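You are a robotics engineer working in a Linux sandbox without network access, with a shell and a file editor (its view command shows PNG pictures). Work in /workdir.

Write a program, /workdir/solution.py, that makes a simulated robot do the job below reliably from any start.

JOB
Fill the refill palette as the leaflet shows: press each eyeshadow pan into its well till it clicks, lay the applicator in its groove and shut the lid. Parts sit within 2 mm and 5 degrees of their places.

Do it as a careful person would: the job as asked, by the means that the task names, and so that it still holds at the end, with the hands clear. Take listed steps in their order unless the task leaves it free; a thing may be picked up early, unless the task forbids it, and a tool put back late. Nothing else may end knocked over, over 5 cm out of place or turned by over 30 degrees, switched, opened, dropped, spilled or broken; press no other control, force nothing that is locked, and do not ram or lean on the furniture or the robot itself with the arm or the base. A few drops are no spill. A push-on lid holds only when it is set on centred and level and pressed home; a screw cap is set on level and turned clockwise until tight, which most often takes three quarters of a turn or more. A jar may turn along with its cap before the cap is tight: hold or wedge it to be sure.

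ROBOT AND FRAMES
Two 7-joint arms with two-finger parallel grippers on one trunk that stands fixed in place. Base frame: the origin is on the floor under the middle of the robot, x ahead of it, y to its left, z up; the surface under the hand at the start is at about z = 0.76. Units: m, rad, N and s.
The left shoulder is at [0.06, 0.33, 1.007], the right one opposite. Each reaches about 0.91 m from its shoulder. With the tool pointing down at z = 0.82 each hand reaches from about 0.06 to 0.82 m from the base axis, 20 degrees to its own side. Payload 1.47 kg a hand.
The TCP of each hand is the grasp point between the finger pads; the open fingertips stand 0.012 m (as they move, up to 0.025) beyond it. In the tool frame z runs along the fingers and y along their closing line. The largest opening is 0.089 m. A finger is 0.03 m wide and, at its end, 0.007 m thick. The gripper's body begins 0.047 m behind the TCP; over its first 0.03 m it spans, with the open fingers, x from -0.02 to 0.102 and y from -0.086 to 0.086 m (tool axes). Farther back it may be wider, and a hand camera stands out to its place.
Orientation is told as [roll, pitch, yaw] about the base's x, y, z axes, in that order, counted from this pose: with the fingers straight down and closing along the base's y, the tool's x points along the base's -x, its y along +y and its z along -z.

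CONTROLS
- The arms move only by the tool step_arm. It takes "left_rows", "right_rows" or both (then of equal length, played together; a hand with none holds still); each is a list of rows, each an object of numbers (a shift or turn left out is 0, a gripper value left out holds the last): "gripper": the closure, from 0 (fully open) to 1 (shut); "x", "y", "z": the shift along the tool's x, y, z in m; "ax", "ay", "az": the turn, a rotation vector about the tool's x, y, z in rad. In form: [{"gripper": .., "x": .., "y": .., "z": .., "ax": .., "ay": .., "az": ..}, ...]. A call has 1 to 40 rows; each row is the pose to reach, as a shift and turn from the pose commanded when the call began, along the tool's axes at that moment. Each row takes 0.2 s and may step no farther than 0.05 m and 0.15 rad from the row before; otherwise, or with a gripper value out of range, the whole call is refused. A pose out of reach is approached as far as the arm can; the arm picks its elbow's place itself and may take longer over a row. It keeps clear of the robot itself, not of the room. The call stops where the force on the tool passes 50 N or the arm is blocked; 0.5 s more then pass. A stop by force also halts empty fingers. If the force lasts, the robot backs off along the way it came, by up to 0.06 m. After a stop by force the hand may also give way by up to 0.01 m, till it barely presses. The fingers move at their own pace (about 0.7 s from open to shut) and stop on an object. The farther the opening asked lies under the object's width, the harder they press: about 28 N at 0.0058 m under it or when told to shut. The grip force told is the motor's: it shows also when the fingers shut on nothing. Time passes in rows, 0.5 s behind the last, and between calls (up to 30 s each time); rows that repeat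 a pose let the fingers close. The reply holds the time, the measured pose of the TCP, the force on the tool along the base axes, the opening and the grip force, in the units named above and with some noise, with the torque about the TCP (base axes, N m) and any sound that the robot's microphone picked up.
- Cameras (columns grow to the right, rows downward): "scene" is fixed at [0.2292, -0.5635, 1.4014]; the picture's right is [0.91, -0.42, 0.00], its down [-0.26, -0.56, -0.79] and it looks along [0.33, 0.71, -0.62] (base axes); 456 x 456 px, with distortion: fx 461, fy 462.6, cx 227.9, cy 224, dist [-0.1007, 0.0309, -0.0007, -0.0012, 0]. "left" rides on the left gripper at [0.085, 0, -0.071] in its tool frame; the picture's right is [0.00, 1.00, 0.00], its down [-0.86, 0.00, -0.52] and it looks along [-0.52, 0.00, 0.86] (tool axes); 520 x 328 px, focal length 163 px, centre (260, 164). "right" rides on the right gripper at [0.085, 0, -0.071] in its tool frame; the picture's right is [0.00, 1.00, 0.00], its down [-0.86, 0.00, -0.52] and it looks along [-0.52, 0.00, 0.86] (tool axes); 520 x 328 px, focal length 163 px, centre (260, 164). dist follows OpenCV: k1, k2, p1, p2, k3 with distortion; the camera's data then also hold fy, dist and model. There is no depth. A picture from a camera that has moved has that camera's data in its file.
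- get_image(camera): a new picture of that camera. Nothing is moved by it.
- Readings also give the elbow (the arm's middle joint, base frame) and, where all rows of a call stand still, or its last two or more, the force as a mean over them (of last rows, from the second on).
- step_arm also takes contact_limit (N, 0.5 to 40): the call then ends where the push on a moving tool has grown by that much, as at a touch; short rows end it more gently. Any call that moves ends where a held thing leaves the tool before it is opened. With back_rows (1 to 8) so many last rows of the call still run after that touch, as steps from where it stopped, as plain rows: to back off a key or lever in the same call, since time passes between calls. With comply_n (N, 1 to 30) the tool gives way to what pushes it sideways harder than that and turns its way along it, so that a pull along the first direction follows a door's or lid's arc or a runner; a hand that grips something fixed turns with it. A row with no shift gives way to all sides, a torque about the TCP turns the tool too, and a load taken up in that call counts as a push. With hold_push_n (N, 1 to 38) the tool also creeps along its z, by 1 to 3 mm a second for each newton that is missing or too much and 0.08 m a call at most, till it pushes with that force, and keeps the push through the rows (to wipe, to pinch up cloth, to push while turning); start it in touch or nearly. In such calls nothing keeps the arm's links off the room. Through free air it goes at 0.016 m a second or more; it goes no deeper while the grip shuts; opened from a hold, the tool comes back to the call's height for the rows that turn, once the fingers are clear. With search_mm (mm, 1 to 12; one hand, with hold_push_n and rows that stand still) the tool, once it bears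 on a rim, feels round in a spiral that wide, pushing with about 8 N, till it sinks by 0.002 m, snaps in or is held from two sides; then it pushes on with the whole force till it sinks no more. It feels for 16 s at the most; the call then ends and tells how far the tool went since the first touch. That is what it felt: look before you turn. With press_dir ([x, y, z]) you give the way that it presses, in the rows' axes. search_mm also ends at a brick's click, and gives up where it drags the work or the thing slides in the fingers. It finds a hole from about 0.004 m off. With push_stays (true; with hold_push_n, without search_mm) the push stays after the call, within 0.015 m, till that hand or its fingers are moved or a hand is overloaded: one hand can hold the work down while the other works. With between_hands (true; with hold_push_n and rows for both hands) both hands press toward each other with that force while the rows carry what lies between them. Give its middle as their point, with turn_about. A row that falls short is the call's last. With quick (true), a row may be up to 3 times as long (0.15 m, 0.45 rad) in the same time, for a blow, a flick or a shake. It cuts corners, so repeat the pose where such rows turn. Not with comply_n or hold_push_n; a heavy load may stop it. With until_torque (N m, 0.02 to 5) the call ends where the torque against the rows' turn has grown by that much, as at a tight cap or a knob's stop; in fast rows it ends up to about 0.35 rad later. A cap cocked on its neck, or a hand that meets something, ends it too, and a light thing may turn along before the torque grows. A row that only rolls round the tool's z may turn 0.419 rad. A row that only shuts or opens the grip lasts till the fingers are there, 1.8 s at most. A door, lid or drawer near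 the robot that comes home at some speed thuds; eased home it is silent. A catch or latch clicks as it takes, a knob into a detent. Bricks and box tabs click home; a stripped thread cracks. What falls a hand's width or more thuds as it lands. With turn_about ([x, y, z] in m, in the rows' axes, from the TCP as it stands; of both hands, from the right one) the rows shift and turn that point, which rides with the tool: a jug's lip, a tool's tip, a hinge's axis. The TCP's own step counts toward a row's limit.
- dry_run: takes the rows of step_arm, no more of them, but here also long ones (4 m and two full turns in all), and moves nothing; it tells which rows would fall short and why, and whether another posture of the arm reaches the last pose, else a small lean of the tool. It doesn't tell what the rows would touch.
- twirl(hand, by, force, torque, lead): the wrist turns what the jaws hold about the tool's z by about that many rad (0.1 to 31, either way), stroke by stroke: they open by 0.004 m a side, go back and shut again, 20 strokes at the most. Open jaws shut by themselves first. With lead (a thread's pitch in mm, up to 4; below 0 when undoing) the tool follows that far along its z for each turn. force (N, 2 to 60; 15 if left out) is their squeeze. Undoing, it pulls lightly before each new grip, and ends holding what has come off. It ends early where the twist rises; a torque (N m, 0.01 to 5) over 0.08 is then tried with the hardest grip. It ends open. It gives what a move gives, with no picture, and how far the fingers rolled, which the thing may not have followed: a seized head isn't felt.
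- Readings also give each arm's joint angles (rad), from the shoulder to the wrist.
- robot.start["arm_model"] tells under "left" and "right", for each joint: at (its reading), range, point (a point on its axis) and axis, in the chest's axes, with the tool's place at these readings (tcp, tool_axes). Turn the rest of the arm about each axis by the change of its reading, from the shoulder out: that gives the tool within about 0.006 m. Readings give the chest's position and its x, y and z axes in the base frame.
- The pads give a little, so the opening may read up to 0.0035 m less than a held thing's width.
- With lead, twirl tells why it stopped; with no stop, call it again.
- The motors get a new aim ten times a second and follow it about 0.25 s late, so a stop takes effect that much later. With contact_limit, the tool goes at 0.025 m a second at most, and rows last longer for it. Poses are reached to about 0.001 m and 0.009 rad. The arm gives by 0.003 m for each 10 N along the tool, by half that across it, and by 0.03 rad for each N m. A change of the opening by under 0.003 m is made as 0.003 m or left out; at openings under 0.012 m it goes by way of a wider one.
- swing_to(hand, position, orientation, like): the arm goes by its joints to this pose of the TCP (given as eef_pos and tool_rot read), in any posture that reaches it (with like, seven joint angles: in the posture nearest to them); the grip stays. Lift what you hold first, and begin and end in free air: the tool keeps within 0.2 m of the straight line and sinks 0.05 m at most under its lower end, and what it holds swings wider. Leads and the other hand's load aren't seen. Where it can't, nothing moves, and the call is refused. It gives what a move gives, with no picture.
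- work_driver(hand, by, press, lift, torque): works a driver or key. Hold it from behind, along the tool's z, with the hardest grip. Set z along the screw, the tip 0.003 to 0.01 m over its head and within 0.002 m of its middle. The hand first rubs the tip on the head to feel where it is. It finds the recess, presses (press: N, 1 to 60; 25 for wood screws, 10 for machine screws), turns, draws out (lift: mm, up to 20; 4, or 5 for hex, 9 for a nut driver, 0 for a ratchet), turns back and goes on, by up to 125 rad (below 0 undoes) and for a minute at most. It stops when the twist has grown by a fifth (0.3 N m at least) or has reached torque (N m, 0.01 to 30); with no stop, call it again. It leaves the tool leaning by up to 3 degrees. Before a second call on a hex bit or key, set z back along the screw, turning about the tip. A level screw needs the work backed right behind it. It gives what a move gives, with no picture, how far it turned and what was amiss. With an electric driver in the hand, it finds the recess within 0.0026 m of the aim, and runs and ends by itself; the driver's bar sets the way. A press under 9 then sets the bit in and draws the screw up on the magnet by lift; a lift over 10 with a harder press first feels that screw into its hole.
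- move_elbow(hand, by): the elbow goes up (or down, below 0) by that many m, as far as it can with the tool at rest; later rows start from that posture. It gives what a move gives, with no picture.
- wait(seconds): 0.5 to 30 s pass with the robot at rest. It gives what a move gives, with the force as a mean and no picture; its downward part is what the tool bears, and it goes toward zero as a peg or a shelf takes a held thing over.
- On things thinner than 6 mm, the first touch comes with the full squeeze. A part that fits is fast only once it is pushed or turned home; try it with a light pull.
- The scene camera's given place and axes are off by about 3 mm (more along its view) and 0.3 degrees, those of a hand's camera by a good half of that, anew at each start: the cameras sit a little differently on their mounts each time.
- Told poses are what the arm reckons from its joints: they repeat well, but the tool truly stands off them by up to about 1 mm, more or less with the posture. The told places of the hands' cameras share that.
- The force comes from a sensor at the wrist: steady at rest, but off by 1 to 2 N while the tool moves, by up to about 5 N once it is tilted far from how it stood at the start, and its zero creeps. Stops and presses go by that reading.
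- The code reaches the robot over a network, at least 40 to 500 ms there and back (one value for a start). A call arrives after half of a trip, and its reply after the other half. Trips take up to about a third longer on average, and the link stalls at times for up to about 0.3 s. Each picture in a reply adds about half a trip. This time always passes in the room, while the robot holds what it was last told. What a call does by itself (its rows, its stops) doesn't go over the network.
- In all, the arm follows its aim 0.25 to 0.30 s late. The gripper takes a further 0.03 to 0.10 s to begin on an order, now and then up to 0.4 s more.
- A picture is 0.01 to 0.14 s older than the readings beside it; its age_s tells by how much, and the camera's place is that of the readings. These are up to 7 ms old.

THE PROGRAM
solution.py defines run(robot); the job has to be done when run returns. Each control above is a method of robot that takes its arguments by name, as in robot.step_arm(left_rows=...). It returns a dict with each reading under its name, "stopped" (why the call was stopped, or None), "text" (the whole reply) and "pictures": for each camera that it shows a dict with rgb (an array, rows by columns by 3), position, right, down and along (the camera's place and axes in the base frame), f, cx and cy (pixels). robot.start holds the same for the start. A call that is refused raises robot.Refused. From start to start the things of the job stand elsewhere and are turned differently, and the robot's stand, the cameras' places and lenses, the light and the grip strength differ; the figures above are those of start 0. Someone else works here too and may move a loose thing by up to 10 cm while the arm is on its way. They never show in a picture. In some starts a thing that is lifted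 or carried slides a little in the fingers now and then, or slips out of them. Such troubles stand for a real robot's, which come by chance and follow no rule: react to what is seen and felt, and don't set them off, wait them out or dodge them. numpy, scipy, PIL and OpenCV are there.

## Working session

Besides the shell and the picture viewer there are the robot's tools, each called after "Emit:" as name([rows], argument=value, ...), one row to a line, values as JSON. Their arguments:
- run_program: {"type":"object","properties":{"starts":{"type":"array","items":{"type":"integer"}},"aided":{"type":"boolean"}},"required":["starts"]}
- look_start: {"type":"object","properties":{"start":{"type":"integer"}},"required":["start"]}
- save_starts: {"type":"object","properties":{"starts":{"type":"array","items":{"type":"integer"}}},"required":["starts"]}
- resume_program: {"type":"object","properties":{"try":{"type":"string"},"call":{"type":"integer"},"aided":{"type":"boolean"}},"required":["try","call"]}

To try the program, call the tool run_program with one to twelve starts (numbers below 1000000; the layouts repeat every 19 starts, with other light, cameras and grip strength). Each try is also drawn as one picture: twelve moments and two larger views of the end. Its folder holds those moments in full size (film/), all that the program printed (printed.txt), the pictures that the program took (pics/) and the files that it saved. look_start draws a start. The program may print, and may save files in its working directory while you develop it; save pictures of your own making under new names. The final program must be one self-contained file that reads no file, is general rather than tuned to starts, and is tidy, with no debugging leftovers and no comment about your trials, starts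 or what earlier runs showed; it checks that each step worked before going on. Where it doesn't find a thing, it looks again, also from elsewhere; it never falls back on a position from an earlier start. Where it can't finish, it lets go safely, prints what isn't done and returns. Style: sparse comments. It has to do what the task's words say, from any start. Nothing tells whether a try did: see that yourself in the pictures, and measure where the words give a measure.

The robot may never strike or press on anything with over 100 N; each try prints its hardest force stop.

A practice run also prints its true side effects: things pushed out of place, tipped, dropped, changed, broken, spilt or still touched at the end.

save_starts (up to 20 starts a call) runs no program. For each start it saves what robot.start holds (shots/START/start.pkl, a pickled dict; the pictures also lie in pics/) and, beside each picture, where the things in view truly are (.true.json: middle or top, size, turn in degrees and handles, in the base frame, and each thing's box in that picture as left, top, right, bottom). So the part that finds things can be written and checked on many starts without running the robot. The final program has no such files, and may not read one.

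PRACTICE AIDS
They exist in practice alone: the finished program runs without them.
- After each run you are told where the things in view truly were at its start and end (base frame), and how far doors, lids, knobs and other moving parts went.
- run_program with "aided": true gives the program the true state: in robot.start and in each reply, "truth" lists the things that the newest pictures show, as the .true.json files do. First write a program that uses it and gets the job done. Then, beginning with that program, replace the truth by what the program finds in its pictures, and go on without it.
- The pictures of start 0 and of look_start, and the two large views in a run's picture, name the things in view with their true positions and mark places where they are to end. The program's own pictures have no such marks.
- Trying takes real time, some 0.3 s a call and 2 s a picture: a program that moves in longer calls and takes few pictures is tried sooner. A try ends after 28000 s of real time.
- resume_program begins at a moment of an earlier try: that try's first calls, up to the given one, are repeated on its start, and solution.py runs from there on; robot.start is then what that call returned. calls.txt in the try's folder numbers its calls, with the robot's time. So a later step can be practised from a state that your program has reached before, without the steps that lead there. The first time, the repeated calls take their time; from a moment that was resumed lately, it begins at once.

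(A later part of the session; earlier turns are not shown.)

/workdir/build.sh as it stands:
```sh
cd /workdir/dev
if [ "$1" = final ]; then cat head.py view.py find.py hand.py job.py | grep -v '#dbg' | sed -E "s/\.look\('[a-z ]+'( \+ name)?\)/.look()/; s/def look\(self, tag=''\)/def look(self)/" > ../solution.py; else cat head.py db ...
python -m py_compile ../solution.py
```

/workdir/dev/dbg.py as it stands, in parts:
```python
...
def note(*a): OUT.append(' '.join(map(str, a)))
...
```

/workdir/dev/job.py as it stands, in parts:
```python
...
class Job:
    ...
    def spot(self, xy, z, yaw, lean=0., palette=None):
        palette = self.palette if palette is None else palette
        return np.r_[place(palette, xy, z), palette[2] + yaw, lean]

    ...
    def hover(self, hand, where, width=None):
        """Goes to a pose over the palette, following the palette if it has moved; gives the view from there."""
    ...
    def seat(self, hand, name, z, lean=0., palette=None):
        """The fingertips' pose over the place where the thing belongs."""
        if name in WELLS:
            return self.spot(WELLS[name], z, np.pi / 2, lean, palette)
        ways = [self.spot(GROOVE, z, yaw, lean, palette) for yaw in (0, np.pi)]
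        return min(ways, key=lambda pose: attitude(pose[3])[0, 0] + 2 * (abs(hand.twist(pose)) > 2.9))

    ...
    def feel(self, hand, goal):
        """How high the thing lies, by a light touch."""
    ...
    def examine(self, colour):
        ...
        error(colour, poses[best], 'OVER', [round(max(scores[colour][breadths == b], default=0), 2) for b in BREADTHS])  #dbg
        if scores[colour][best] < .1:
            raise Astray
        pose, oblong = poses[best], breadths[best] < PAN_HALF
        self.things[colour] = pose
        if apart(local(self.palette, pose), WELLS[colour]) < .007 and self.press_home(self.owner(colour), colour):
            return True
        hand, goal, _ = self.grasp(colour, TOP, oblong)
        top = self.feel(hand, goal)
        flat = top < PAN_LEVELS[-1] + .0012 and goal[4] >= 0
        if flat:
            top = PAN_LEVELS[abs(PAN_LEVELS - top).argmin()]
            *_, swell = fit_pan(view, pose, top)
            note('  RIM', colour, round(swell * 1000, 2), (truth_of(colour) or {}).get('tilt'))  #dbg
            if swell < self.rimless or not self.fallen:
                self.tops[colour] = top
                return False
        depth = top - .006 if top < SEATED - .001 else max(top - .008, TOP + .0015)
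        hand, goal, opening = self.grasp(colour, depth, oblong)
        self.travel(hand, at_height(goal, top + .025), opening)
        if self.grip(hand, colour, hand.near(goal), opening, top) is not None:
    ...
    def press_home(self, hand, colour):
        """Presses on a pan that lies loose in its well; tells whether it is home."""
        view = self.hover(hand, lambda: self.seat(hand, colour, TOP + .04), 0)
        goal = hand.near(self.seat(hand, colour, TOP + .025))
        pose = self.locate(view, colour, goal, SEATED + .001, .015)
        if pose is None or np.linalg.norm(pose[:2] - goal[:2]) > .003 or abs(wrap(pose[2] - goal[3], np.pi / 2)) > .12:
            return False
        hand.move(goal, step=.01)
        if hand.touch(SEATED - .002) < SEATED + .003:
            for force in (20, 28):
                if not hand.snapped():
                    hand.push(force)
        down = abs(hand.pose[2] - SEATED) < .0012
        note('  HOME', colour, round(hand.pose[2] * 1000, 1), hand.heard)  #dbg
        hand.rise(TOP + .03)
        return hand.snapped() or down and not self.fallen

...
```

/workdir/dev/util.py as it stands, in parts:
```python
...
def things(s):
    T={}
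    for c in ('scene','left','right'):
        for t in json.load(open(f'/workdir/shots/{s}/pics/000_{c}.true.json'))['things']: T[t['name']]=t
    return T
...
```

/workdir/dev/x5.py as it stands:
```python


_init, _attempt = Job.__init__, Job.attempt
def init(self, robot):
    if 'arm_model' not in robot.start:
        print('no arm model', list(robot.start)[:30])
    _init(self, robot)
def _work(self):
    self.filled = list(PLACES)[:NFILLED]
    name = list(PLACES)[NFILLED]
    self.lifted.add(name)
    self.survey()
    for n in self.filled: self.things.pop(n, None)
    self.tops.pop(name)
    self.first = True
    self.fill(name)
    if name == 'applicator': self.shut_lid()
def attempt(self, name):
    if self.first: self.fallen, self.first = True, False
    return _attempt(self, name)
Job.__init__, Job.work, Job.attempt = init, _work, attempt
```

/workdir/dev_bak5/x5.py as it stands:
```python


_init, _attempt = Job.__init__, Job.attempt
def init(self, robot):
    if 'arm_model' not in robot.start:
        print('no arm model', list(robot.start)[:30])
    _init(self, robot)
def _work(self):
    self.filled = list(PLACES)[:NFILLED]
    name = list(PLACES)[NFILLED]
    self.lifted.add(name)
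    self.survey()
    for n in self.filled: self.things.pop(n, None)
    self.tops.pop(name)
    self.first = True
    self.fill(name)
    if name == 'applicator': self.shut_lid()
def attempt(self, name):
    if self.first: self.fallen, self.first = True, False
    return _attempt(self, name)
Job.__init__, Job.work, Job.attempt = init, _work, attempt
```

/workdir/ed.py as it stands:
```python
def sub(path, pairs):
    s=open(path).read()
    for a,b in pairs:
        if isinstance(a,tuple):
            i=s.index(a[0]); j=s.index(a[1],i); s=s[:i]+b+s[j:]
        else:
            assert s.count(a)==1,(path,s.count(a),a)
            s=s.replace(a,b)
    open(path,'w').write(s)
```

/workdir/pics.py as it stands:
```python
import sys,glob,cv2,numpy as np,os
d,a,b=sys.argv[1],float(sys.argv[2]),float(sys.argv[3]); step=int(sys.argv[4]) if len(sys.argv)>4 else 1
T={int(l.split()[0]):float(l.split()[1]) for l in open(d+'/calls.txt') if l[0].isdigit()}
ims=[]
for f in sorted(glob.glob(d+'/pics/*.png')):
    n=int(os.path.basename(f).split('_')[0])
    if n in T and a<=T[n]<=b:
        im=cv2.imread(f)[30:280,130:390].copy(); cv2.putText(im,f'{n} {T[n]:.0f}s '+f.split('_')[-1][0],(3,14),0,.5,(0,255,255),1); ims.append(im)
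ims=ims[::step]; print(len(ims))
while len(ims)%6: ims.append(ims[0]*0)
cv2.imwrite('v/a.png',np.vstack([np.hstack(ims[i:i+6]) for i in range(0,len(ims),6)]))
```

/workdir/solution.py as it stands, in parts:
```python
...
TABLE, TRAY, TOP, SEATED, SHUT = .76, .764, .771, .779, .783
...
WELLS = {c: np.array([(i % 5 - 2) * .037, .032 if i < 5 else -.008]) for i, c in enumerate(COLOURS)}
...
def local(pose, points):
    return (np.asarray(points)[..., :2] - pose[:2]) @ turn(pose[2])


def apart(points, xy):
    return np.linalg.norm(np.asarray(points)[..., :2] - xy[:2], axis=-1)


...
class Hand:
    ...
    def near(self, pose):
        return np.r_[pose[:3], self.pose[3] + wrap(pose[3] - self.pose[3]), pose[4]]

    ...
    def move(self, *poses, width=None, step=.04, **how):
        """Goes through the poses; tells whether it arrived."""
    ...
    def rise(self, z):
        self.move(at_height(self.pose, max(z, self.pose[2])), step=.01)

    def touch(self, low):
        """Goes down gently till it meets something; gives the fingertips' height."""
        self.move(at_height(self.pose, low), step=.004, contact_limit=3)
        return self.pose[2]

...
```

View /workdir/v/a.png

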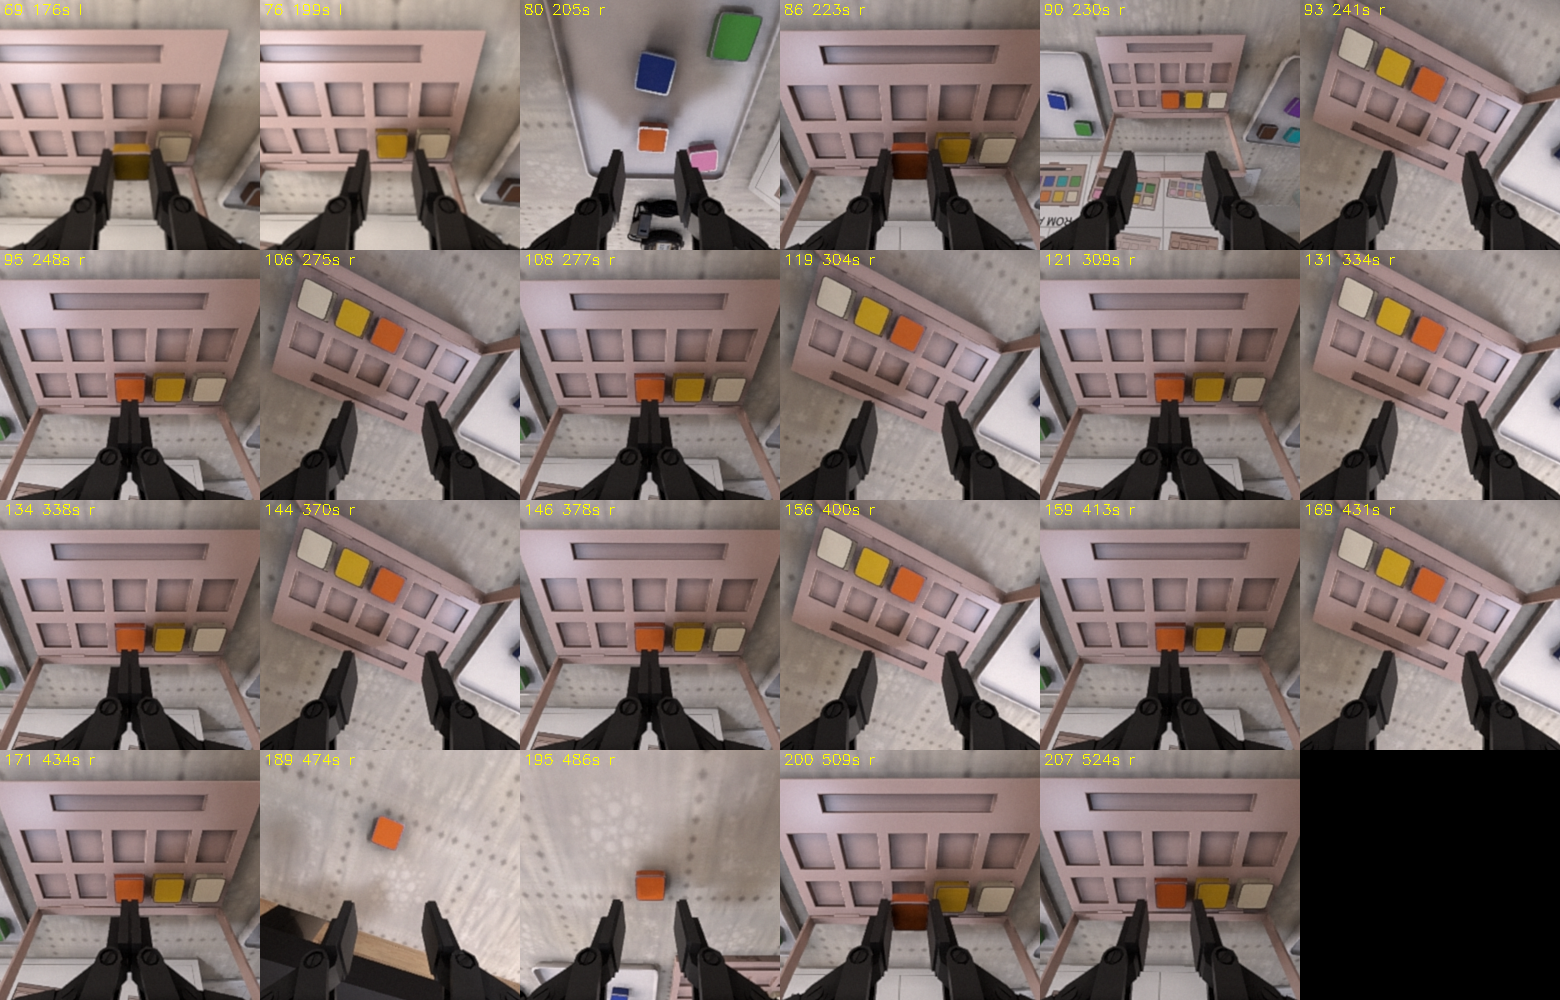

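```bash
cd /workdir && sh build.sh && cat dev/x5.py >> solution.py && echo "NFILLED = 2" >> solution.py
```

```text
(no output)
```

Emit:
resume_program(try="031_start4012", call=93, aided=true)

```text
start 4012: the program ran to its end; ended at 553 s after 124 calls; force stops 0; side effects: none; picture: runs/033_start4012/film.png
truly, at the start (base frame, m): refill palette middle [0.63, -0.064, 0.765], turned -89.0 degrees; eyeshadow applicator middle [0.575, 0.185, 0.775], turned -98.0 degrees; cream eyeshadow pan middle [0.659, -0.278, 0.77], turned -88.0 degrees; yellow eyeshadow pan middle [0.625, 0.208, 0.77], turned -88.0 degrees; orange eyeshadow pan middle [0.605, -0.307, 0.77], turned -95.0 degrees; red eyeshadow pan middle [0.682, 0.225, 0.77], turned -109.0 degrees; pink eyeshadow pan middle [0.658, -0.333, 0.77], turned -81.0 degrees; green eyeshadow pan middle [0.66, -0.223, 0.77], turned -95.0 degrees; teal eyeshadow pan middle [0.674, 0.171, 0.77], turned -102.0 degrees; blue eyeshadow pan middle [0.606, -0.247, 0.77], turned -102.0 degrees; purple eyeshadow pan middle [0.616, 0.149, 0.77], turned -109.0 degrees; brown eyeshadow pan middle [0.666, 0.116, 0.77], turned -95.0 degrees; left refill tray middle [0.627, 0.178, 0.765], turned -98.0 degrees; right refill tray middle [0.611, -0.277, 0.765], turned -91.0 degrees; stopwatch lanyard middle [0.583, -0.439, 0.763]; whistle middle [0.589, -0.466, 0.769], turned -100.0 degrees
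truly, at the end (base frame, m): refill palette middle [0.57, -0.066, 0.765], turned -89.0 degrees; eyeshadow applicator middle [0.575, 0.185, 0.775], turned -98.0 degrees; cream eyeshadow pan middle [0.601, 0.008, 0.773], turned 1.0 degrees; yellow eyeshadow pan middle [0.601, -0.029, 0.773], turned -89.0 degrees; orange eyeshadow pan middle [0.602, -0.066, 0.773], turned -89.0 degrees; red eyeshadow pan middle [0.682, 0.225, 0.77], turned -109.0 degrees; pink eyeshadow pan middle [0.658, -0.333, 0.77], turned -81.0 degrees; green eyeshadow pan middle [0.66, -0.223, 0.77], turned -95.0 degrees; teal eyeshadow pan middle [0.674, 0.171, 0.77], turned -102.0 degrees; blue eyeshadow pan middle [0.606, -0.247, 0.77], turned -102.0 degrees; purple eyeshadow pan middle [0.616, 0.149, 0.77], turned -109.0 degrees; brown eyeshadow pan middle [0.666, 0.116, 0.77], turned -95.0 degrees; stopwatch lanyard middle [0.583, -0.439, 0.763]; stopwatch lanyard middle [0.587, -0.443, 0.762]; whistle middle [0.589, -0.466, 0.769], turned -100.0 degrees; stopwatch lanyard middle [0.574, -0.51, 0.762]
truly, parts that move: refill palette lid turns from 0 (shut) to 105 (open) degrees: 105 at the start, 104.7 to 105 on the way, 105 at the end
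All pans and the applicator are in, and the lid is shut.
```

```bash
cd /workdir && cp final_v1.py solution.py; sed -n '/== orange/,$p' runs/033_start4012/trace.txt | cut -c1-135 | grep -vE "found palette|look [0-9]+ hover" | head -70
```

```text
== orange
    r t311.4 n30 [548.6 -90.7 830.3] y-153.9 l-14.4 j[ 0.7  0.2 -0.2]-0.08 f[ 0.1  0.  -0.3] w49.2  
  look 6 over orange side 1.2
  found orange [602.5 -65.1   0. ] err [ 1.5 -1.1 -1. ] OVER [np.float64(1.11), np.float64(0.89), np.float64(0.4)]
    r t318.7 n30 [600.7 -63.4 810.7] y0.6 l0.0 j[0.4 0.6 0.1]-2.65 f[ 0.  -0.1 -0.3] w0.0  
  found orange [594.8 -63.3   0.1] err [-6.2  0.7 -0.9] 0.69
    r t320.6 n2 [602.3 -64.7 820.8] y0.1 l0.0 j[0.4 0.6 0.1]-2.65 f[ 0.4 -0.1 -0.3] w0.0  
    r t323.9 n16 [602.8 -65.8 779.7] y0.1 l0.2 j[0.4 0.6 0.1]-2.65 f[0.4 0.1 0.1] w0.0 {'contact_limit': 3} stopped in row 13 (right ha
  FELT it 780.2
    r t325.3 n3 [602.3 -65.3 789.6] y0.1 l0.0 j[0.4 0.6 0.1]-2.64 f[ 0.1 -0.1 -0.4] w0.0  
    r t326.6 n2 [602.9 -65.6 804.5] y0.1 l-0.1 j[0.4 0.6 0.1]-2.64 f[ 0.3 -0.1 -0.4] w32.0  
    r t328.0 n3 [602.2 -64.6 787.2] y-0.4 l-0.0 j[0.4 0.6 0.1]-2.63 f[ 0.  -0.1 -0.3] w32.0  
    r t329.8 n5 [602.9 -64.5 777.1] y-0.4 l0.1 j[0.4 0.6 0.1]-2.63 f[-0.9 -0.3 -0.6] w32.0 {'contact_limit': 3} stopped in row 5 (right
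  MISSED orange 3.1 0.0
    r t331.4 n4 [602.9 -64.6 800.6] y-0.4 l-0.0 j[0.4 0.6 0.1]-2.63 f[ 0.1 -0.2 -0.5] w32.0  
    r t338.4 n31 [549.2 -90.8 829.9] y-153.8 l-14.4 j[ 0.6  0.2 -0.2]-0.07 f[ 0.   0.  -0.2] w50.0  
  look 8 over orange side 1.1
  TRUTH refill palette lid [0.649, -0.063, 0.823] -> [0.649, -0.063, 0.823] None None 104.7
  found orange [603.5 -65.6   0. ] err [ 2.5 -1.6 -1. ] OVER [np.float64(1.12), np.float64(0.87), np.float64(0.37)]
    r t345.8 n31 [600.8 -63.6 810.9] y0.3 l0.1 j[0.4 0.6 0.1]-2.63 f[ 0.2 -0.1 -0.4] w0.0  
  found orange [594.9 -63.7   0.2] err [-6.1  0.3 -0.8] 0.61
    r t347.9 n2 [603.9 -65.6 820.6] y0.3 l0.1 j[0.3 0.6 0.1]-2.64 f[ 0.1 -0.1 -0.5] w0.0  
    r t351.1 n16 [604.8 -65.3 779.6] y0.3 l0.1 j[0.4 0.6 0.1]-2.65 f[-0.2 -0.3  0.2] w0.0 {'contact_limit': 3} stopped in row 13 (right
  FELT it 780.1
    r t352.5 n3 [604.  -66.3 789.4] y0.3 l0.1 j[0.4 0.6 0.1]-2.65 f[ 0.2 -0.1 -0.5] w0.0  
    r t353.8 n2 [603.5 -65.2 805.3] y-0.2 l-0.3 j[0.4 0.6 0.1]-2.64 f[ 0.  -0.4 -0.5] w38.0  
    r t355.2 n3 [603.5 -65.5 787.1] y-0.2 l0.1 j[0.4 0.6 0.1]-2.63 f[ 0.1 -0.2 -0.4] w38.0  
    r t356.9 n5 [603.8 -65.2 778.1] y-0.2 l0.1 j[0.4 0.6 0.1]-2.63 f[-0.2 -0.6  0.3] w38.0 {'contact_limit': 3} stopped in row 5 (right
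  MISSED orange 2.0 0.0
    r t358.5 n4 [603.2 -64.9 800.1] y-0.2 l0.1 j[0.4 0.6 0.1]-2.63 f[-0.1 -0.4 -0.6] w38.0  
    r t365.5 n31 [551.3 -91.2 829.9] y-153.8 l-14.4 j[ 0.6  0.2 -0.2]-0.07 f[-0.1  0.  -0.3] w50.0  
  look 10 over orange side 1.1
  found orange [603.  -64.6   0. ] err [ 2.  -0.6 -1. ] OVER [np.float64(1.11), np.float64(0.87), np.float64(0.39)]
    r t373.0 n31 [600.8 -64.2 811.1] y0.2 l-0.1 j[0.4 0.6 0.1]-2.63 f[ 0.  -0.1 -0.3] w0.0  
  found orange [595.2 -63.7   1.2] err [-5.8  0.3  0.2] 0.63
    r t375.1 n2 [603.  -64.6 820.1] y0.2 l-0.0 j[0.4 0.6 0.1]-2.64 f[-0.1  0.  -0.4] w0.0  
    r t378.4 n16 [603.7 -64.5 779.6] y0.2 l-0.0 j[0.4 0.6 0.1]-2.63 f[ 0.1 -0.1  0.2] w0.0 {'contact_limit': 3} stopped in row 13 (righ
  FELT it 780.1
    r t379.8 n3 [603.6 -64.4 789.5] y0.2 l-0.0 j[0.3 0.6 0.1]-2.63 f[-0.1 -0.3 -0.4] w0.0  
    r t381.1 n2 [602.1 -65.3 804.9] y0.0 l0.1 j[0.3 0.6 0.1]-2.63 f[-0.2 -0.2 -0.3] w46.0  
    r t382.5 n3 [603.7 -64.2 787. ] y0.0 l0.1 j[0.3 0.6 0.1]-2.63 f[-0.1 -0.1 -0.3] w46.0  
    r t384.3 n5 [604.8 -63.6 777.5] y0.0 l0.3 j[0.3 0.6 0.1]-2.62 f[ 0.1 -0.1 -0.1] w46.0 {'contact_limit': 3} stopped in row 5 (right 
  MISSED orange 2.6 0.0
    r t385.9 n4 [605.3 -63.9 800.3] y0.0 l0.1 j[0.3 0.6 0.1]-2.62 f[ 0.  -0.1 -0.2] w46.0  
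    r t392.9 n31 [550.  -90.4 829.6] y-153.9 l-14.2 j[ 0.6  0.2 -0.2]-0.04 f[-0.1 -0.1 -0.3] w50.0  
  look 12 over orange side 1.1
  TRUTH refill palette lid [0.649, -0.063, 0.823] -> [0.649, -0.063, 0.823] None None 105.0
  found orange [604.  -65.1   0. ] err [ 3.  -1.1 -1. ] OVER [np.float64(1.12), np.float64(0.9), np.float64(0.38)]
    r t400.4 n31 [600.5 -63.1 810.7] y0.4 l-0.0 j[0.3 0.6 0.2]-2.63 f[-0.1 -0.2 -0.4] w0.0  
  found orange [595.6 -63.6  90. ] err [-5.4  0.4 -1.1] 0.53
    r t402.5 n2 [604.5 -65.7 820.9] y-0.1 l0.0 j[0.3 0.6 0.2]-2.63 f[ 0.  -0.2 -0.4] w0.0  
    r t405.8 n16 [605.1 -65.1 779.7] y-0.1 l0.0 j[0.3 0.6 0.2]-2.62 f[ 0.1 -0.2  0.4] w0.0 {'contact_limit': 3} stopped in row 13 (righ
  FELT it 780.2
    r t407.2 n3 [604.6 -65.4 789. ] y-0.1 l0.0 j[0.3 0.6 0.2]-2.62 f[-0.1 -0.2 -0.6] w0.0  
    r t408.5 n2 [603.6 -65.1 805.2] y-0.1 l-0.2 j[0.3 0.6 0.2]-2.61 f[ 0.1 -0.1 -0.4] w32.0  
    r t409.9 n3 [604.8 -65.  787.6] y-0.1 l0.0 j[0.3 0.6 0.2]-2.61 f[ 0.2 -0.2 -0.2] w32.0  
    r t411.7 n5 [606.4 -64.4 777.2] y-0.2 l0.6 j[0.3 0.6 0.2]-2.61 f[-0.6 -0.4  0.5] w32.0 {'contact_limit': 3} stopped in row 5 (right
  MISSED orange 3.0 0.0
    r t413.3 n4 [605.7 -64.8 800.3] y-0.1 l0.2 j[0.3 0.6 0.2]-2.61 f[ 0.1 -0.1 -0.4] w32.0  
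    r t420.4 n31 [552.2 -90.7 829.3] y-154.0 l-14.6 j[ 0.6  0.2 -0.1]-0.05 f[-0.1 -0.1 -0.3] w50.0  
  look 14 over orange side 1.1
  found orange [603.5 -64.1   0. ] err [ 2.5 -0.1 -1. ] OVER [np.float64(1.12), np.float64(0.87), np.float64(0.36)]
    r t427.9 n31 [599.8 -63.9 811.3] y0.4 l-0.2 j[0.3 0.6 0.2]-2.62 f[ 0.  -0.2 -0.4] w0.0  
  found orange [595.2 -63.6  90.5] err [-5.8  0.4 -0.5] 0.58
    r t429.9 n2 [603.9 -63.5 819.6] y-0.1 l-0.2 j[0.3 0.6 0.2]-2.62 f[ 0.  -0.4 -0.4] w0.0  
    r t433.2 n16 [604.5 -63.4 779.7] y-0.1 l-0.2 j[0.3 0.7 0.2]-2.60 f[ 0.2 -0.3  0.6] w0.0 {'contact_limit': 3} stopped in row 13 (rig
  FELT it 780.2
    r t434.6 n3 [604.4 -63.3 789.8] y-0.1 l-0.2 j[0.3 0.6 0.2]-2.61 f[-0.1 -0.2 -0.6] w0.0  
    r t435.9 n2 [603.3 -64.6 804.6] y-0.1 l0.4 j[0.3 0.6 0.2]-2.60 f[-0.1 -0.2 -0.5] w45.6  
    r t437.3 n3 [603.2 -64.2 787.4] y0.4 l-0.2 j[0.3 0.6 0.2]-2.61 f[-0.2 -0.2 -0.2] w45.6  
```

```bash
cd /workdir && sed -n '/== orange/,$p' runs/033_start4012/trace.txt | grep -E "MISSED|HELD|SETDOWN|RIM|PRESS|INHAND|TRUTH orange" | cut -c1-140; grep -B4 -m1 "HELD" runs/033_start4012/trace.txt | cut -c1-120; python - <<'E'
from ed import sub
sub('dev/job.py',[
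("""        top = self.feel(hand, goal)
        flat = top""","""        top = self.feel(hand, goal)
        for well in WELLS.values():
            if top < SEATED + .0025 and apart(local(self.palette, pose), well) < .007:
                self.things[colour] = self.spot(well, top, 0)[[0, 1, 3]]
        flat = top"""),
])
E
sh build.sh && cat dev/x5.py >> solution.py && echo "NFILLED = 2" >> solution.py
```

```text
  MISSED orange 3.1 0.0
  MISSED orange 2.0 0.0
  MISSED orange 2.6 0.0
  MISSED orange 3.0 0.0
  MISSED orange 2.1 0.0
  MISSED orange 1.4 0.0
  HELD orange [-0.7 -0.  -7.1]
  SETDOWN 766.0 False False
  TRUTH orange eyeshadow pan [0.602, -0.065, 0.774] -> [0.396, -0.199, 0.766] -90.0 0 
  RIM orange 0.04 0
  HELD orange [ 0.5  0.  -5.9]
  INHAND orange [-0.2  0.1  0.2] tilt 1
  PRESS orange right 0.3 ['snap']
    r t491.8 n3 [601.9 -65.8 787.2] y-0.1 l-0.1 j[0.3 0.6 0.2]-2.58 f[ 0.  -0.1 -0.1] w32.0  
    r t493.6 n5 [601.2 -65.2 772.8] y-0.1 l-0.2 j[0.3 0.7 0.2]-2.59 f[-0.9 -0.1  0.1] w32.0 {'contact_limit': 3} 
    r t494.8 n1 [601.7 -65.  773. ] y0.1 l-0.1 j[0.3 0.7 0.2]-2.59 f[-1.6  1.3  0.3] w28.0  
  look 20 gripped orange side 0.8
  HELD orange [-0.7 -0.  -7.1]
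```

Emit:
resume_program(try="031_start4012", call=93, aided=true)

```text
start 4012: the program ran to its end; ended at 390 s after 59 calls; force stops 0; side effects: none; picture: runs/034_start4012/film.png
truly, at the start (base frame, m): refill palette middle [0.63, -0.064, 0.765], turned -89.0 degrees; eyeshadow applicator middle [0.575, 0.185, 0.775], turned -98.0 degrees; cream eyeshadow pan middle [0.659, -0.278, 0.77], turned -88.0 degrees; yellow eyeshadow pan middle [0.625, 0.208, 0.77], turned -88.0 degrees; orange eyeshadow pan middle [0.605, -0.307, 0.77], turned -95.0 degrees; red eyeshadow pan middle [0.682, 0.225, 0.77], turned -109.0 degrees; pink eyeshadow pan middle [0.658, -0.333, 0.77], turned -81.0 degrees; green eyeshadow pan middle [0.66, -0.223, 0.77], turned -95.0 degrees; teal eyeshadow pan middle [0.674, 0.171, 0.77], turned -102.0 degrees; blue eyeshadow pan middle [0.606, -0.247, 0.77], turned -102.0 degrees; purple eyeshadow pan middle [0.616, 0.149, 0.77], turned -109.0 degrees; brown eyeshadow pan middle [0.666, 0.116, 0.77], turned -95.0 degrees; left refill tray middle [0.627, 0.178, 0.765], turned -98.0 degrees; right refill tray middle [0.611, -0.277, 0.765], turned -91.0 degrees; stopwatch lanyard middle [0.583, -0.439, 0.763]; whistle middle [0.589, -0.466, 0.769], turned -100.0 degrees
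truly, at the end (base frame, m): refill palette middle [0.569, -0.065, 0.765], turned -89.0 degrees; eyeshadow applicator middle [0.575, 0.185, 0.775], turned -98.0 degrees; cream eyeshadow pan middle [0.6, 0.01, 0.773], turned 0.0 degrees; yellow eyeshadow pan middle [0.6, -0.027, 0.773], turned -89.0 degrees; orange eyeshadow pan middle [0.601, -0.064, 0.773], turned -89.0 degrees; red eyeshadow pan middle [0.682, 0.225, 0.77], turned -109.0 degrees; pink eyeshadow pan middle [0.658, -0.333, 0.77], turned -81.0 degrees; green eyeshadow pan middle [0.66, -0.223, 0.77], turned -95.0 degrees; teal eyeshadow pan middle [0.674, 0.171, 0.77], turned -102.0 degrees; blue eyeshadow pan middle [0.606, -0.247, 0.77], turned -102.0 degrees; purple eyeshadow pan middle [0.616, 0.149, 0.77], turned -109.0 degrees; brown eyeshadow pan middle [0.666, 0.116, 0.77], turned -95.0 degrees; stopwatch lanyard middle [0.583, -0.439, 0.763]; stopwatch lanyard middle [0.587, -0.443, 0.762]; whistle middle [0.589, -0.466, 0.769], turned -100.0 degrees; stopwatch lanyard middle [0.574, -0.51, 0.762]
truly, parts that move: refill palette lid turns from 0 (shut) to 105 (open) degrees: 105 at the start, 105 to 105 on the way, 105 at the end
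All pans and the applicator are in, and the lid is shut.
```

```bash
cd /workdir && cp final_v1.py solution.py; sed -n '/== orange/,$p' runs/034_start4012/trace.txt | grep -E "MISSED|HELD|SETDOWN|RIM|PRESS|INHAND|TRUTH|FELT" | cut -c1-140; python pics.py runs/031_start4002 60 135
```

```text
  FELT it 780.1
  HELD orange [-0.5  0.  -7.1]
  SETDOWN 765.8 False False
  TRUTH orange eyeshadow pan [0.601, -0.064, 0.774] -> [0.396, -0.201, 0.766] -90.0 0 
  FELT it 772.9
  RIM orange 0.03 0
  HELD orange [ 0.1  0.  -6.1]
  INHAND orange [-0.6 -0.2  0.1] tilt 0
  PRESS orange right 0.1 ['snap']
7
```

View /workdir/v/a.png

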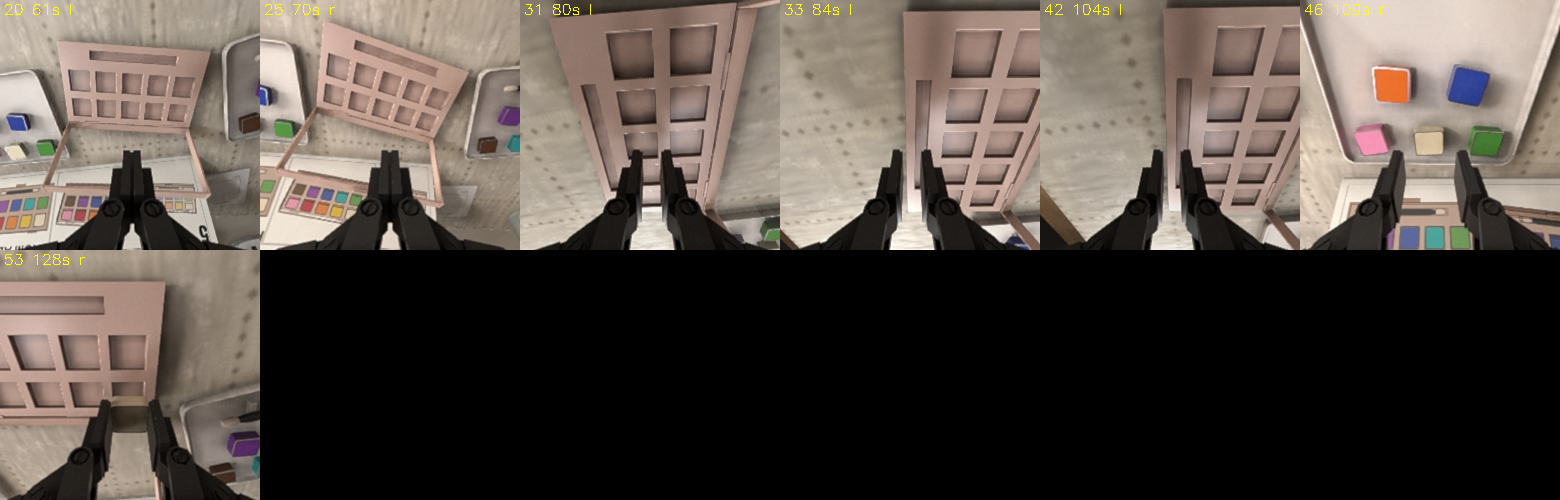

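```bash
cd /workdir && python - <<'E'
from ed import sub
sub('dev/job.py',[
(("        view = self.hover(hand, lambda: self.seat(hand, colour, TOP + .04), 0)","        if hand.touch(SEATED - .002) < SEATED + .003:"),
"""        self.hover(hand, lambda: self.seat(hand, colour, TOP + .04), 0)
        hand.move(hand.near(self.seat(hand, colour, TOP + .035)), step=.01)
"""),
("""        note('  HOME', colour, round(hand.pose[2] * 1000, 1), hand.heard)  #dbg
        hand.rise(TOP + .03)""","""        note('  HOME', colour, round(hand.pose[2] * 1000, 1), hand.heard)  #dbg
        hand.rise(TOP + .035)"""),
])
E
sh build.sh && cat dev/x5.py >> solution.py && echo "NFILLED = 2" >> solution.py; awk '$2>=55 && $2<=112' runs/031_start4002/calls.txt | paste -sd' ' | sed 's/ s step_arm/a/g; s/ s get_image/I/g'
```

```text
18 55.8a 19 55.9I 20 60.6a 21 65.9a 22 68.1a 23 68.2I 24 70.3a 25 70.4I 26 71.9a 27 73.5a 28 74.5a 29 77.4a 30 78.6a 31 80.0a 32 80.1I 33 84.2a 34 88.4a 35 88.4I 36 90.1a 37 91.8a 38 93.0a 39 100.2a 40 100.3I 41 102.1a 42 103.9a 43 106.2a 44 107.4a 45 108.9a 46 108.9I
```

Emit:
resume_program(try="031_start4012", call=93, aided=true)

```text
start 4012: the program ran to its end; ended at 329 s after 30 calls; force stops 0; side effects: none; picture: runs/035_start4012/film.png
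truly, at the start (base frame, m): refill palette middle [0.63, -0.064, 0.765], turned -89.0 degrees; eyeshadow applicator middle [0.575, 0.185, 0.775], turned -98.0 degrees; cream eyeshadow pan middle [0.659, -0.278, 0.77], turned -88.0 degrees; yellow eyeshadow pan middle [0.625, 0.208, 0.77], turned -88.0 degrees; orange eyeshadow pan middle [0.605, -0.307, 0.77], turned -95.0 degrees; red eyeshadow pan middle [0.682, 0.225, 0.77], turned -109.0 degrees; pink eyeshadow pan middle [0.658, -0.333, 0.77], turned -81.0 degrees; green eyeshadow pan middle [0.66, -0.223, 0.77], turned -95.0 degrees; teal eyeshadow pan middle [0.674, 0.171, 0.77], turned -102.0 degrees; blue eyeshadow pan middle [0.606, -0.247, 0.77], turned -102.0 degrees; purple eyeshadow pan middle [0.616, 0.149, 0.77], turned -109.0 degrees; brown eyeshadow pan middle [0.666, 0.116, 0.77], turned -95.0 degrees; left refill tray middle [0.627, 0.178, 0.765], turned -98.0 degrees; right refill tray middle [0.611, -0.277, 0.765], turned -91.0 degrees; stopwatch lanyard middle [0.583, -0.439, 0.763]; whistle middle [0.589, -0.466, 0.769], turned -100.0 degrees
truly, at the end (base frame, m): refill palette middle [0.569, -0.064, 0.765], turned -89.0 degrees; eyeshadow applicator middle [0.575, 0.185, 0.775], turned -98.0 degrees; cream eyeshadow pan middle [0.6, 0.01, 0.773], turned 1.0 degrees; yellow eyeshadow pan middle [0.601, -0.027, 0.773], turned -89.0 degrees; orange eyeshadow pan middle [0.601, -0.064, 0.773], turned 1.0 degrees; red eyeshadow pan middle [0.682, 0.225, 0.77], turned -109.0 degrees; pink eyeshadow pan middle [0.658, -0.333, 0.77], turned -81.0 degrees; green eyeshadow pan middle [0.66, -0.223, 0.77], turned -95.0 degrees; teal eyeshadow pan middle [0.674, 0.171, 0.77], turned -102.0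 degrees; blue eyeshadow pan middle [0.606, -0.247, 0.77], turned -102.0 degrees; purple eyeshadow pan middle [0.616, 0.149, 0.77], turned -109.0 degrees; brown eyeshadow pan middle [0.666, 0.116, 0.77], turned -95.0 degrees; stopwatch lanyard middle [0.583, -0.439, 0.763]; stopwatch lanyard middle [0.587, -0.443, 0.762]; whistle middle [0.589, -0.466, 0.769], turned -100.0 degrees; stopwatch lanyard middle [0.574, -0.51, 0.762]
truly, parts that move: refill palette lid turns from 0 (shut) to 105 (open) degrees: 105 at the start, 105 to 105 on the way, 105 at the end
All pans and the applicator are in, and the lid is shut.
```

```bash
cd /workdir && cp final_v1.py solution.py; sed -n '/== orange/,$p' runs/035_start4012/trace.txt | grep -E "MISSED|HELD|SETDOWN|RIM|PRESS|INHAND|TRUTH|FELT|HOME|SEAT" | cut -c1-140
```

```text
  HOME orange 778.4 ['snap']
  SEAT orange [ 0.6 -0. ] 0.773 0
```

```bash
cd /workdir && sh build.sh && cat dev/x3.py >> solution.py
```

```text
(no output)
```

Emit:
run_program(starts=[101,102,103,104], aided=true)

```text
start 101: the program ran to its end; ended at 1692 s after 743 calls; force stops 0; side effects: none; picture: runs/036_start101/film.png
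truly, at the start (base frame, m): refill palette middle [0.644, 0.011, 0.765], turned 176.0 degrees; eyeshadow applicator middle [0.644, 0.229, 0.775], turned -99.0 degrees; cream eyeshadow pan middle [0.696, -0.235, 0.77], turned -92.0 degrees; yellow eyeshadow pan middle [0.694, 0.251, 0.77], turned -89.0 degrees; orange eyeshadow pan middle [0.639, -0.26, 0.77], turned -99.0 degrees; red eyeshadow pan middle [0.751, 0.267, 0.77], turned -110.0 degrees; pink eyeshadow pan middle [0.691, -0.29, 0.77], turned -85.0 degrees; green eyeshadow pan middle [0.702, -0.18, 0.77], turned -99.0 degrees; teal eyeshadow pan middle [0.742, 0.212, 0.77], turned -103.0 degrees; blue eyeshadow pan middle [0.646, -0.2, 0.77], turned -106.0 degrees; purple eyeshadow pan middle [0.684, 0.192, 0.77], turned -110.0 degrees; brown eyeshadow pan middle [0.733, 0.158, 0.77], turned -96.0 degrees; refill palette lid middle [0.638, -0.069, 0.823], turned to 105.0 degrees (shut 0.0, open 105.0); right refill tray middle [0.648, -0.23, 0.765], turned -96.0 degrees; left refill tray middle [0.695, 0.22, 0.765], turned -99.0 degrees; stopwatch lanyard middle [0.633, -0.389, 0.763]
truly, at the end (base frame, m): refill palette middle [0.623, 0.01, 0.765], turned 175.0 degrees; eyeshadow applicator middle [0.626, 0.052, 0.77], turned 175.0 degrees; cream eyeshadow pan middle [0.694, -0.028, 0.773], turned 86.0 degrees; yellow eyeshadow pan middle [0.657, -0.025, 0.773], turned 86.0 degrees; orange eyeshadow pan middle [0.62, -0.022, 0.773], turned -94.0 degrees; red eyeshadow pan middle [0.583, -0.019, 0.773], turned -95.0 degrees; pink eyeshadow pan middle [0.546, -0.016, 0.773], turned -95.0 degrees; green eyeshadow pan middle [0.697, 0.012, 0.773], turned -95.0 degrees; teal eyeshadow pan middle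 [0.66, 0.015, 0.773], turned -95.0 degrees; blue eyeshadow pan middle [0.623, 0.018, 0.773], turned 175.0 degrees; purple eyeshadow pan middle [0.586, 0.021, 0.773], turned -4.0 degrees; brown eyeshadow pan middle [0.55, 0.024, 0.773], turned 175.0 degrees; stopwatch lanyard middle [0.624, -0.46, 0.762]; stopwatch lanyard middle [0.628, -0.452, 0.763]; stopwatch lanyard middle [0.633, -0.389, 0.763]; whistle middle [0.639, -0.416, 0.769], turned -100.0 degrees
truly, parts that move: refill palette lid turns from 0 (shut) to 105 (open) degrees: 105 at the start, -0 to 105 on the way, -0 at the end
All pans and the applicator are in, and the lid is shut.

start 102: the program ran to its end; ended at 1916 s after 517 calls; force stops 0; side effects: none; picture: runs/036_start102/film.png
truly, at the start (base frame, m): refill palette middle [0.627, -0.078, 0.765], turned 28.0 degrees; eyeshadow applicator middle [0.634, 0.159, 0.775], turned -67.0 degrees; cream eyeshadow pan middle [0.72, -0.296, 0.77], turned -85.0 degrees; yellow eyeshadow pan middle [0.665, 0.204, 0.77], turned -57.0 degrees; orange eyeshadow pan middle [0.667, -0.328, 0.77], turned -92.0 degrees; red eyeshadow pan middle [0.706, 0.248, 0.77], turned -78.0 degrees; pink eyeshadow pan middle [0.722, -0.351, 0.77], turned -78.0 degrees; green eyeshadow pan middle [0.719, -0.241, 0.77], turned -92.0 degrees; teal eyeshadow pan middle [0.727, 0.197, 0.77], turned -71.0 degrees; blue eyeshadow pan middle [0.665, -0.268, 0.77], turned -99.0 degrees; purple eyeshadow pan middle [0.688, 0.149, 0.77], turned -78.0 degrees; brown eyeshadow pan middle [0.748, 0.147, 0.77], turned -64.0 degrees; stopwatch lanyard middle [0.633, -0.439, 0.763]; right refill tray middle [0.672, -0.297, 0.765], turned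 -89.0 degrees; whistle middle [0.639, -0.466, 0.769], turned -100.0 degrees; knotted lanyard hank middle [0.668, -0.432, 0.767], turned -98.0 degrees
truly, at the end (base frame, m): refill palette middle [0.565, -0.079, 0.765], turned 28.0 degrees; eyeshadow applicator middle [0.634, 0.159, 0.775], turned -67.0 degrees; cream eyeshadow pan middle [0.485, -0.085, 0.773], turned 117.0 degrees; yellow eyeshadow pan middle [0.518, -0.068, 0.773], turned 28.0 degrees; orange eyeshadow pan middle [0.536, 0.024, 0.766], turned -62.0 degrees; red eyeshadow pan middle [0.706, 0.248, 0.77], turned -78.0 degrees; pink eyeshadow pan middle [0.722, -0.351, 0.77], turned -78.0 degrees; green eyeshadow pan middle [0.719, -0.241, 0.77], turned -92.0 degrees; teal eyeshadow pan middle [0.727, 0.197, 0.77], turned -71.0 degrees; blue eyeshadow pan middle [0.665, -0.268, 0.77], turned -99.0 degrees; purple eyeshadow pan middle [0.688, 0.149, 0.77], turned -78.0 degrees; brown eyeshadow pan middle [0.748, 0.147, 0.77], turned -64.0 degrees; stopwatch lanyard middle [0.633, -0.439, 0.763]; stopwatch lanyard middle [0.637, -0.443, 0.762]; stopwatch lanyard middle [0.624, -0.51, 0.762]; whistle middle [0.639, -0.466, 0.769], turned -100.0 degrees
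truly, parts that move: refill palette lid turns from 0 (shut) to 105 (open) degrees: 105 at the start, 104.4 to 105 on the way, 104.6 at the end
Traceback (most recent call last):
  File "solution.py", line 1189, in fill
    if self.attempt(name):
       ~~~~~~~~~~~~^^^^^^
  File "solution.py", line 1165, in attempt
    return self.examine(name)
           ~~~~~~~~~~~~^^^^^^
  File "solution.py", line 1029, in examine
    hand, goal, _ = self.grasp(colour, TOP, oblong)
                    ~~~~~~~~~~^^^^^^^^^^^^^^^^^^^^^
  File "solution.py", line 931, in grasp
    raise Astray
<run_path>.Astray

During handling of the above exception, another exception occurred:

Traceback (most recent call last):
  File "solution.py", line 1281, in run
    job.work()
    ~~~~~~~~^^
  File "solution.py", line 1259, in work
    self.fill(colour)
    ~~~~~~~~~^^^^^^^^
  File "solution.py", line 1204, in fill
    self.search(name)
    ~~~~~~~~~~~^^^^^^
  File "solution.py", line 835, in search
    raise Unfinished(f'the {title(name)} was not found')
<run_path>.Unfinished: the orange pan was not found
Stopped: the orange pan was not found. Not done: orange pan, red pan, pink pan, green pan, teal pan, blue pan, purple pan, brown pan, applicator, lid.

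start 103: the program ran to its end; ended at 1749 s after 791 calls; force stops 0; side effects: none; picture: runs/036_start103/film.png
truly, at the start (base frame, m): refill palette middle [0.589, -0.085, 0.765], turned -166.0 degrees; eyeshadow applicator middle [0.561, 0.105, 0.775], turned -77.0 degrees; cream eyeshadow pan middle [0.668, -0.293, 0.77], turned -85.0 degrees; yellow eyeshadow pan middle [0.599, 0.145, 0.77], turned -67.0 degrees; orange eyeshadow pan middle [0.615, -0.325, 0.77], turned -92.0 degrees; red eyeshadow pan middle [0.647, 0.181, 0.77], turned -88.0 degrees; pink eyeshadow pan middle [0.67, -0.348, 0.77], turned -78.0 degrees; green eyeshadow pan middle [0.666, -0.238, 0.77], turned -92.0 degrees; teal eyeshadow pan middle [0.659, 0.127, 0.77], turned -81.0 degrees; blue eyeshadow pan middle [0.613, -0.265, 0.77], turned -99.0 degrees; purple eyeshadow pan middle [0.612, 0.086, 0.77], turned -88.0 degrees; brown eyeshadow pan middle [0.671, 0.073, 0.77], turned -74.0 degrees; left refill tray middle [0.612, 0.117, 0.765], turned -77.0 degrees; refill palette lid middle [0.608, -0.163, 0.823], turned to 105.0 degrees (shut 0.0, open 105.0); little powder bowl middle [0.61, 0.36, 0.776], turned -90.0 degrees; right refill tray middle [0.62, -0.294, 0.765], turned -88.0 degrees
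truly, at the end (base frame, m): refill palette middle [0.563, -0.084, 0.765], turned -167.0 degrees; eyeshadow applicator middle [0.554, -0.043, 0.77], turned -167.0 degrees; cream eyeshadow pan middle [0.642, -0.098, 0.773], turned 104.0 degrees; yellow eyeshadow pan middle [0.606, -0.107, 0.773], turned -77.0 degrees; orange eyeshadow pan middle [0.57, -0.115, 0.773], turned -77.0 degrees; red eyeshadow pan middle [0.534, -0.124, 0.773], turned 13.0 degrees; pink eyeshadow pan middle [0.498, -0.132, 0.773], turned -77.0 degrees; green eyeshadow pan middle [0.633, -0.059, 0.773], turned 103.0 degrees; teal eyeshadow pan middle [0.597, -0.068, 0.773], turned -166.0 degrees; blue eyeshadow pan middle [0.561, -0.076, 0.773], turned 104.0 degrees; purple eyeshadow pan middle [0.525, -0.085, 0.773], turned -77.0 degrees; brown eyeshadow pan middle [0.489, -0.094, 0.773], turned -77.0 degrees; stopwatch lanyard middle [0.583, -0.489, 0.763]; stopwatch lanyard middle [0.587, -0.493, 0.762]; whistle middle [0.589, -0.516, 0.769], turned -100.0 degrees; little powder bowl middle [0.61, 0.36, 0.776], turned -90.0 degrees
truly, parts that move: refill palette lid turns from 0 (shut) to 105 (open) degrees: 105 at the start, -0 to 105 on the way, -0 at the end
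All pans and the applicator are in, and the lid is shut.

start 104: the program ran to its end; ended at 1852 s after 845 calls; force stops 0; side effects: none; picture: runs/036_start104/film.png
truly, at the start (base frame, m): refill palette middle [0.609, 0.023, 0.765], turned 0.0 degrees; eyeshadow applicator middle [0.619, 0.274, 0.775], turned -105.0 degrees; cream eyeshadow pan middle [0.69, -0.197, 0.77], turned -95.0 degrees; yellow eyeshadow pan middle [0.671, 0.291, 0.77], turned -95.0 degrees; orange eyeshadow pan middle [0.632, -0.218, 0.77], turned -102.0 degrees; red eyeshadow pan middle [0.73, 0.3, 0.77], turned -116.0 degrees; pink eyeshadow pan middle [0.682, -0.251, 0.77], turned -88.0 degrees; green eyeshadow pan middle [0.699, -0.142, 0.77], turned -102.0 degrees; teal eyeshadow pan middle [0.716, 0.247, 0.77], turned -109.0 degrees; blue eyeshadow pan middle [0.642, -0.159, 0.77], turned -109.0 degrees; purple eyeshadow pan middle [0.656, 0.233, 0.77], turned -116.0 degrees; brown eyeshadow pan middle [0.701, 0.194, 0.77], turned -102.0 degrees; refill palette lid middle [0.61, 0.103, 0.823], turned to 105.0 degrees (shut 0.0, open 105.0); right refill tray middle [0.643, -0.189, 0.765], turned -99.0 degrees; left refill tray middle [0.669, 0.26, 0.765], turned -105.0 degrees; whistle middle [0.639, -0.366, 0.769], turned -100.0 degrees
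truly, at the end (base frame, m): refill palette middle [0.578, 0.031, 0.765], turned -1.0 degrees; eyeshadow applicator middle [0.578, -0.01, 0.77], turned 179.0 degrees; cream eyeshadow pan middle [0.504, 0.064, 0.773], turned 179.0 degrees; yellow eyeshadow pan middle [0.541, 0.064, 0.773], turned -91.0 degrees; orange eyeshadow pan middle [0.578, 0.063, 0.773], turned 180.0 degrees; red eyeshadow pan middle [0.615, 0.062, 0.773], turned -91.0 degrees; pink eyeshadow pan middle [0.652, 0.062, 0.773], turned 89.0 degrees; green eyeshadow pan middle [0.503, 0.024, 0.773], turned -1.0 degrees; teal eyeshadow pan middle [0.54, 0.024, 0.773], turned 179.0 degrees; blue eyeshadow pan middle [0.577, 0.023, 0.773], turned -91.0 degrees; purple eyeshadow pan middle [0.614, 0.022, 0.773], turned 179.0 degrees; brown eyeshadow pan middle [0.651, 0.022, 0.773], turned -1.0 degrees; stopwatch lanyard middle [0.624, -0.41, 0.762]; stopwatch lanyard middle [0.629, -0.402, 0.763]; whistle middle [0.639, -0.366, 0.769], turned -100.0 degrees; stopwatch lanyard middle [0.633, -0.339, 0.763]
truly, parts that move: refill palette lid turns from 0 (shut) to 105 (open) degrees: 105 at the start, 0 to 105 on the way, -0 at the end; little peach compact lid turns from 0 (shut) to 115 (open) degrees: -0 at the start, -0 to -0 on the way, -0 at the end
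All pans and the applicator are in, and the lid is shut.
```

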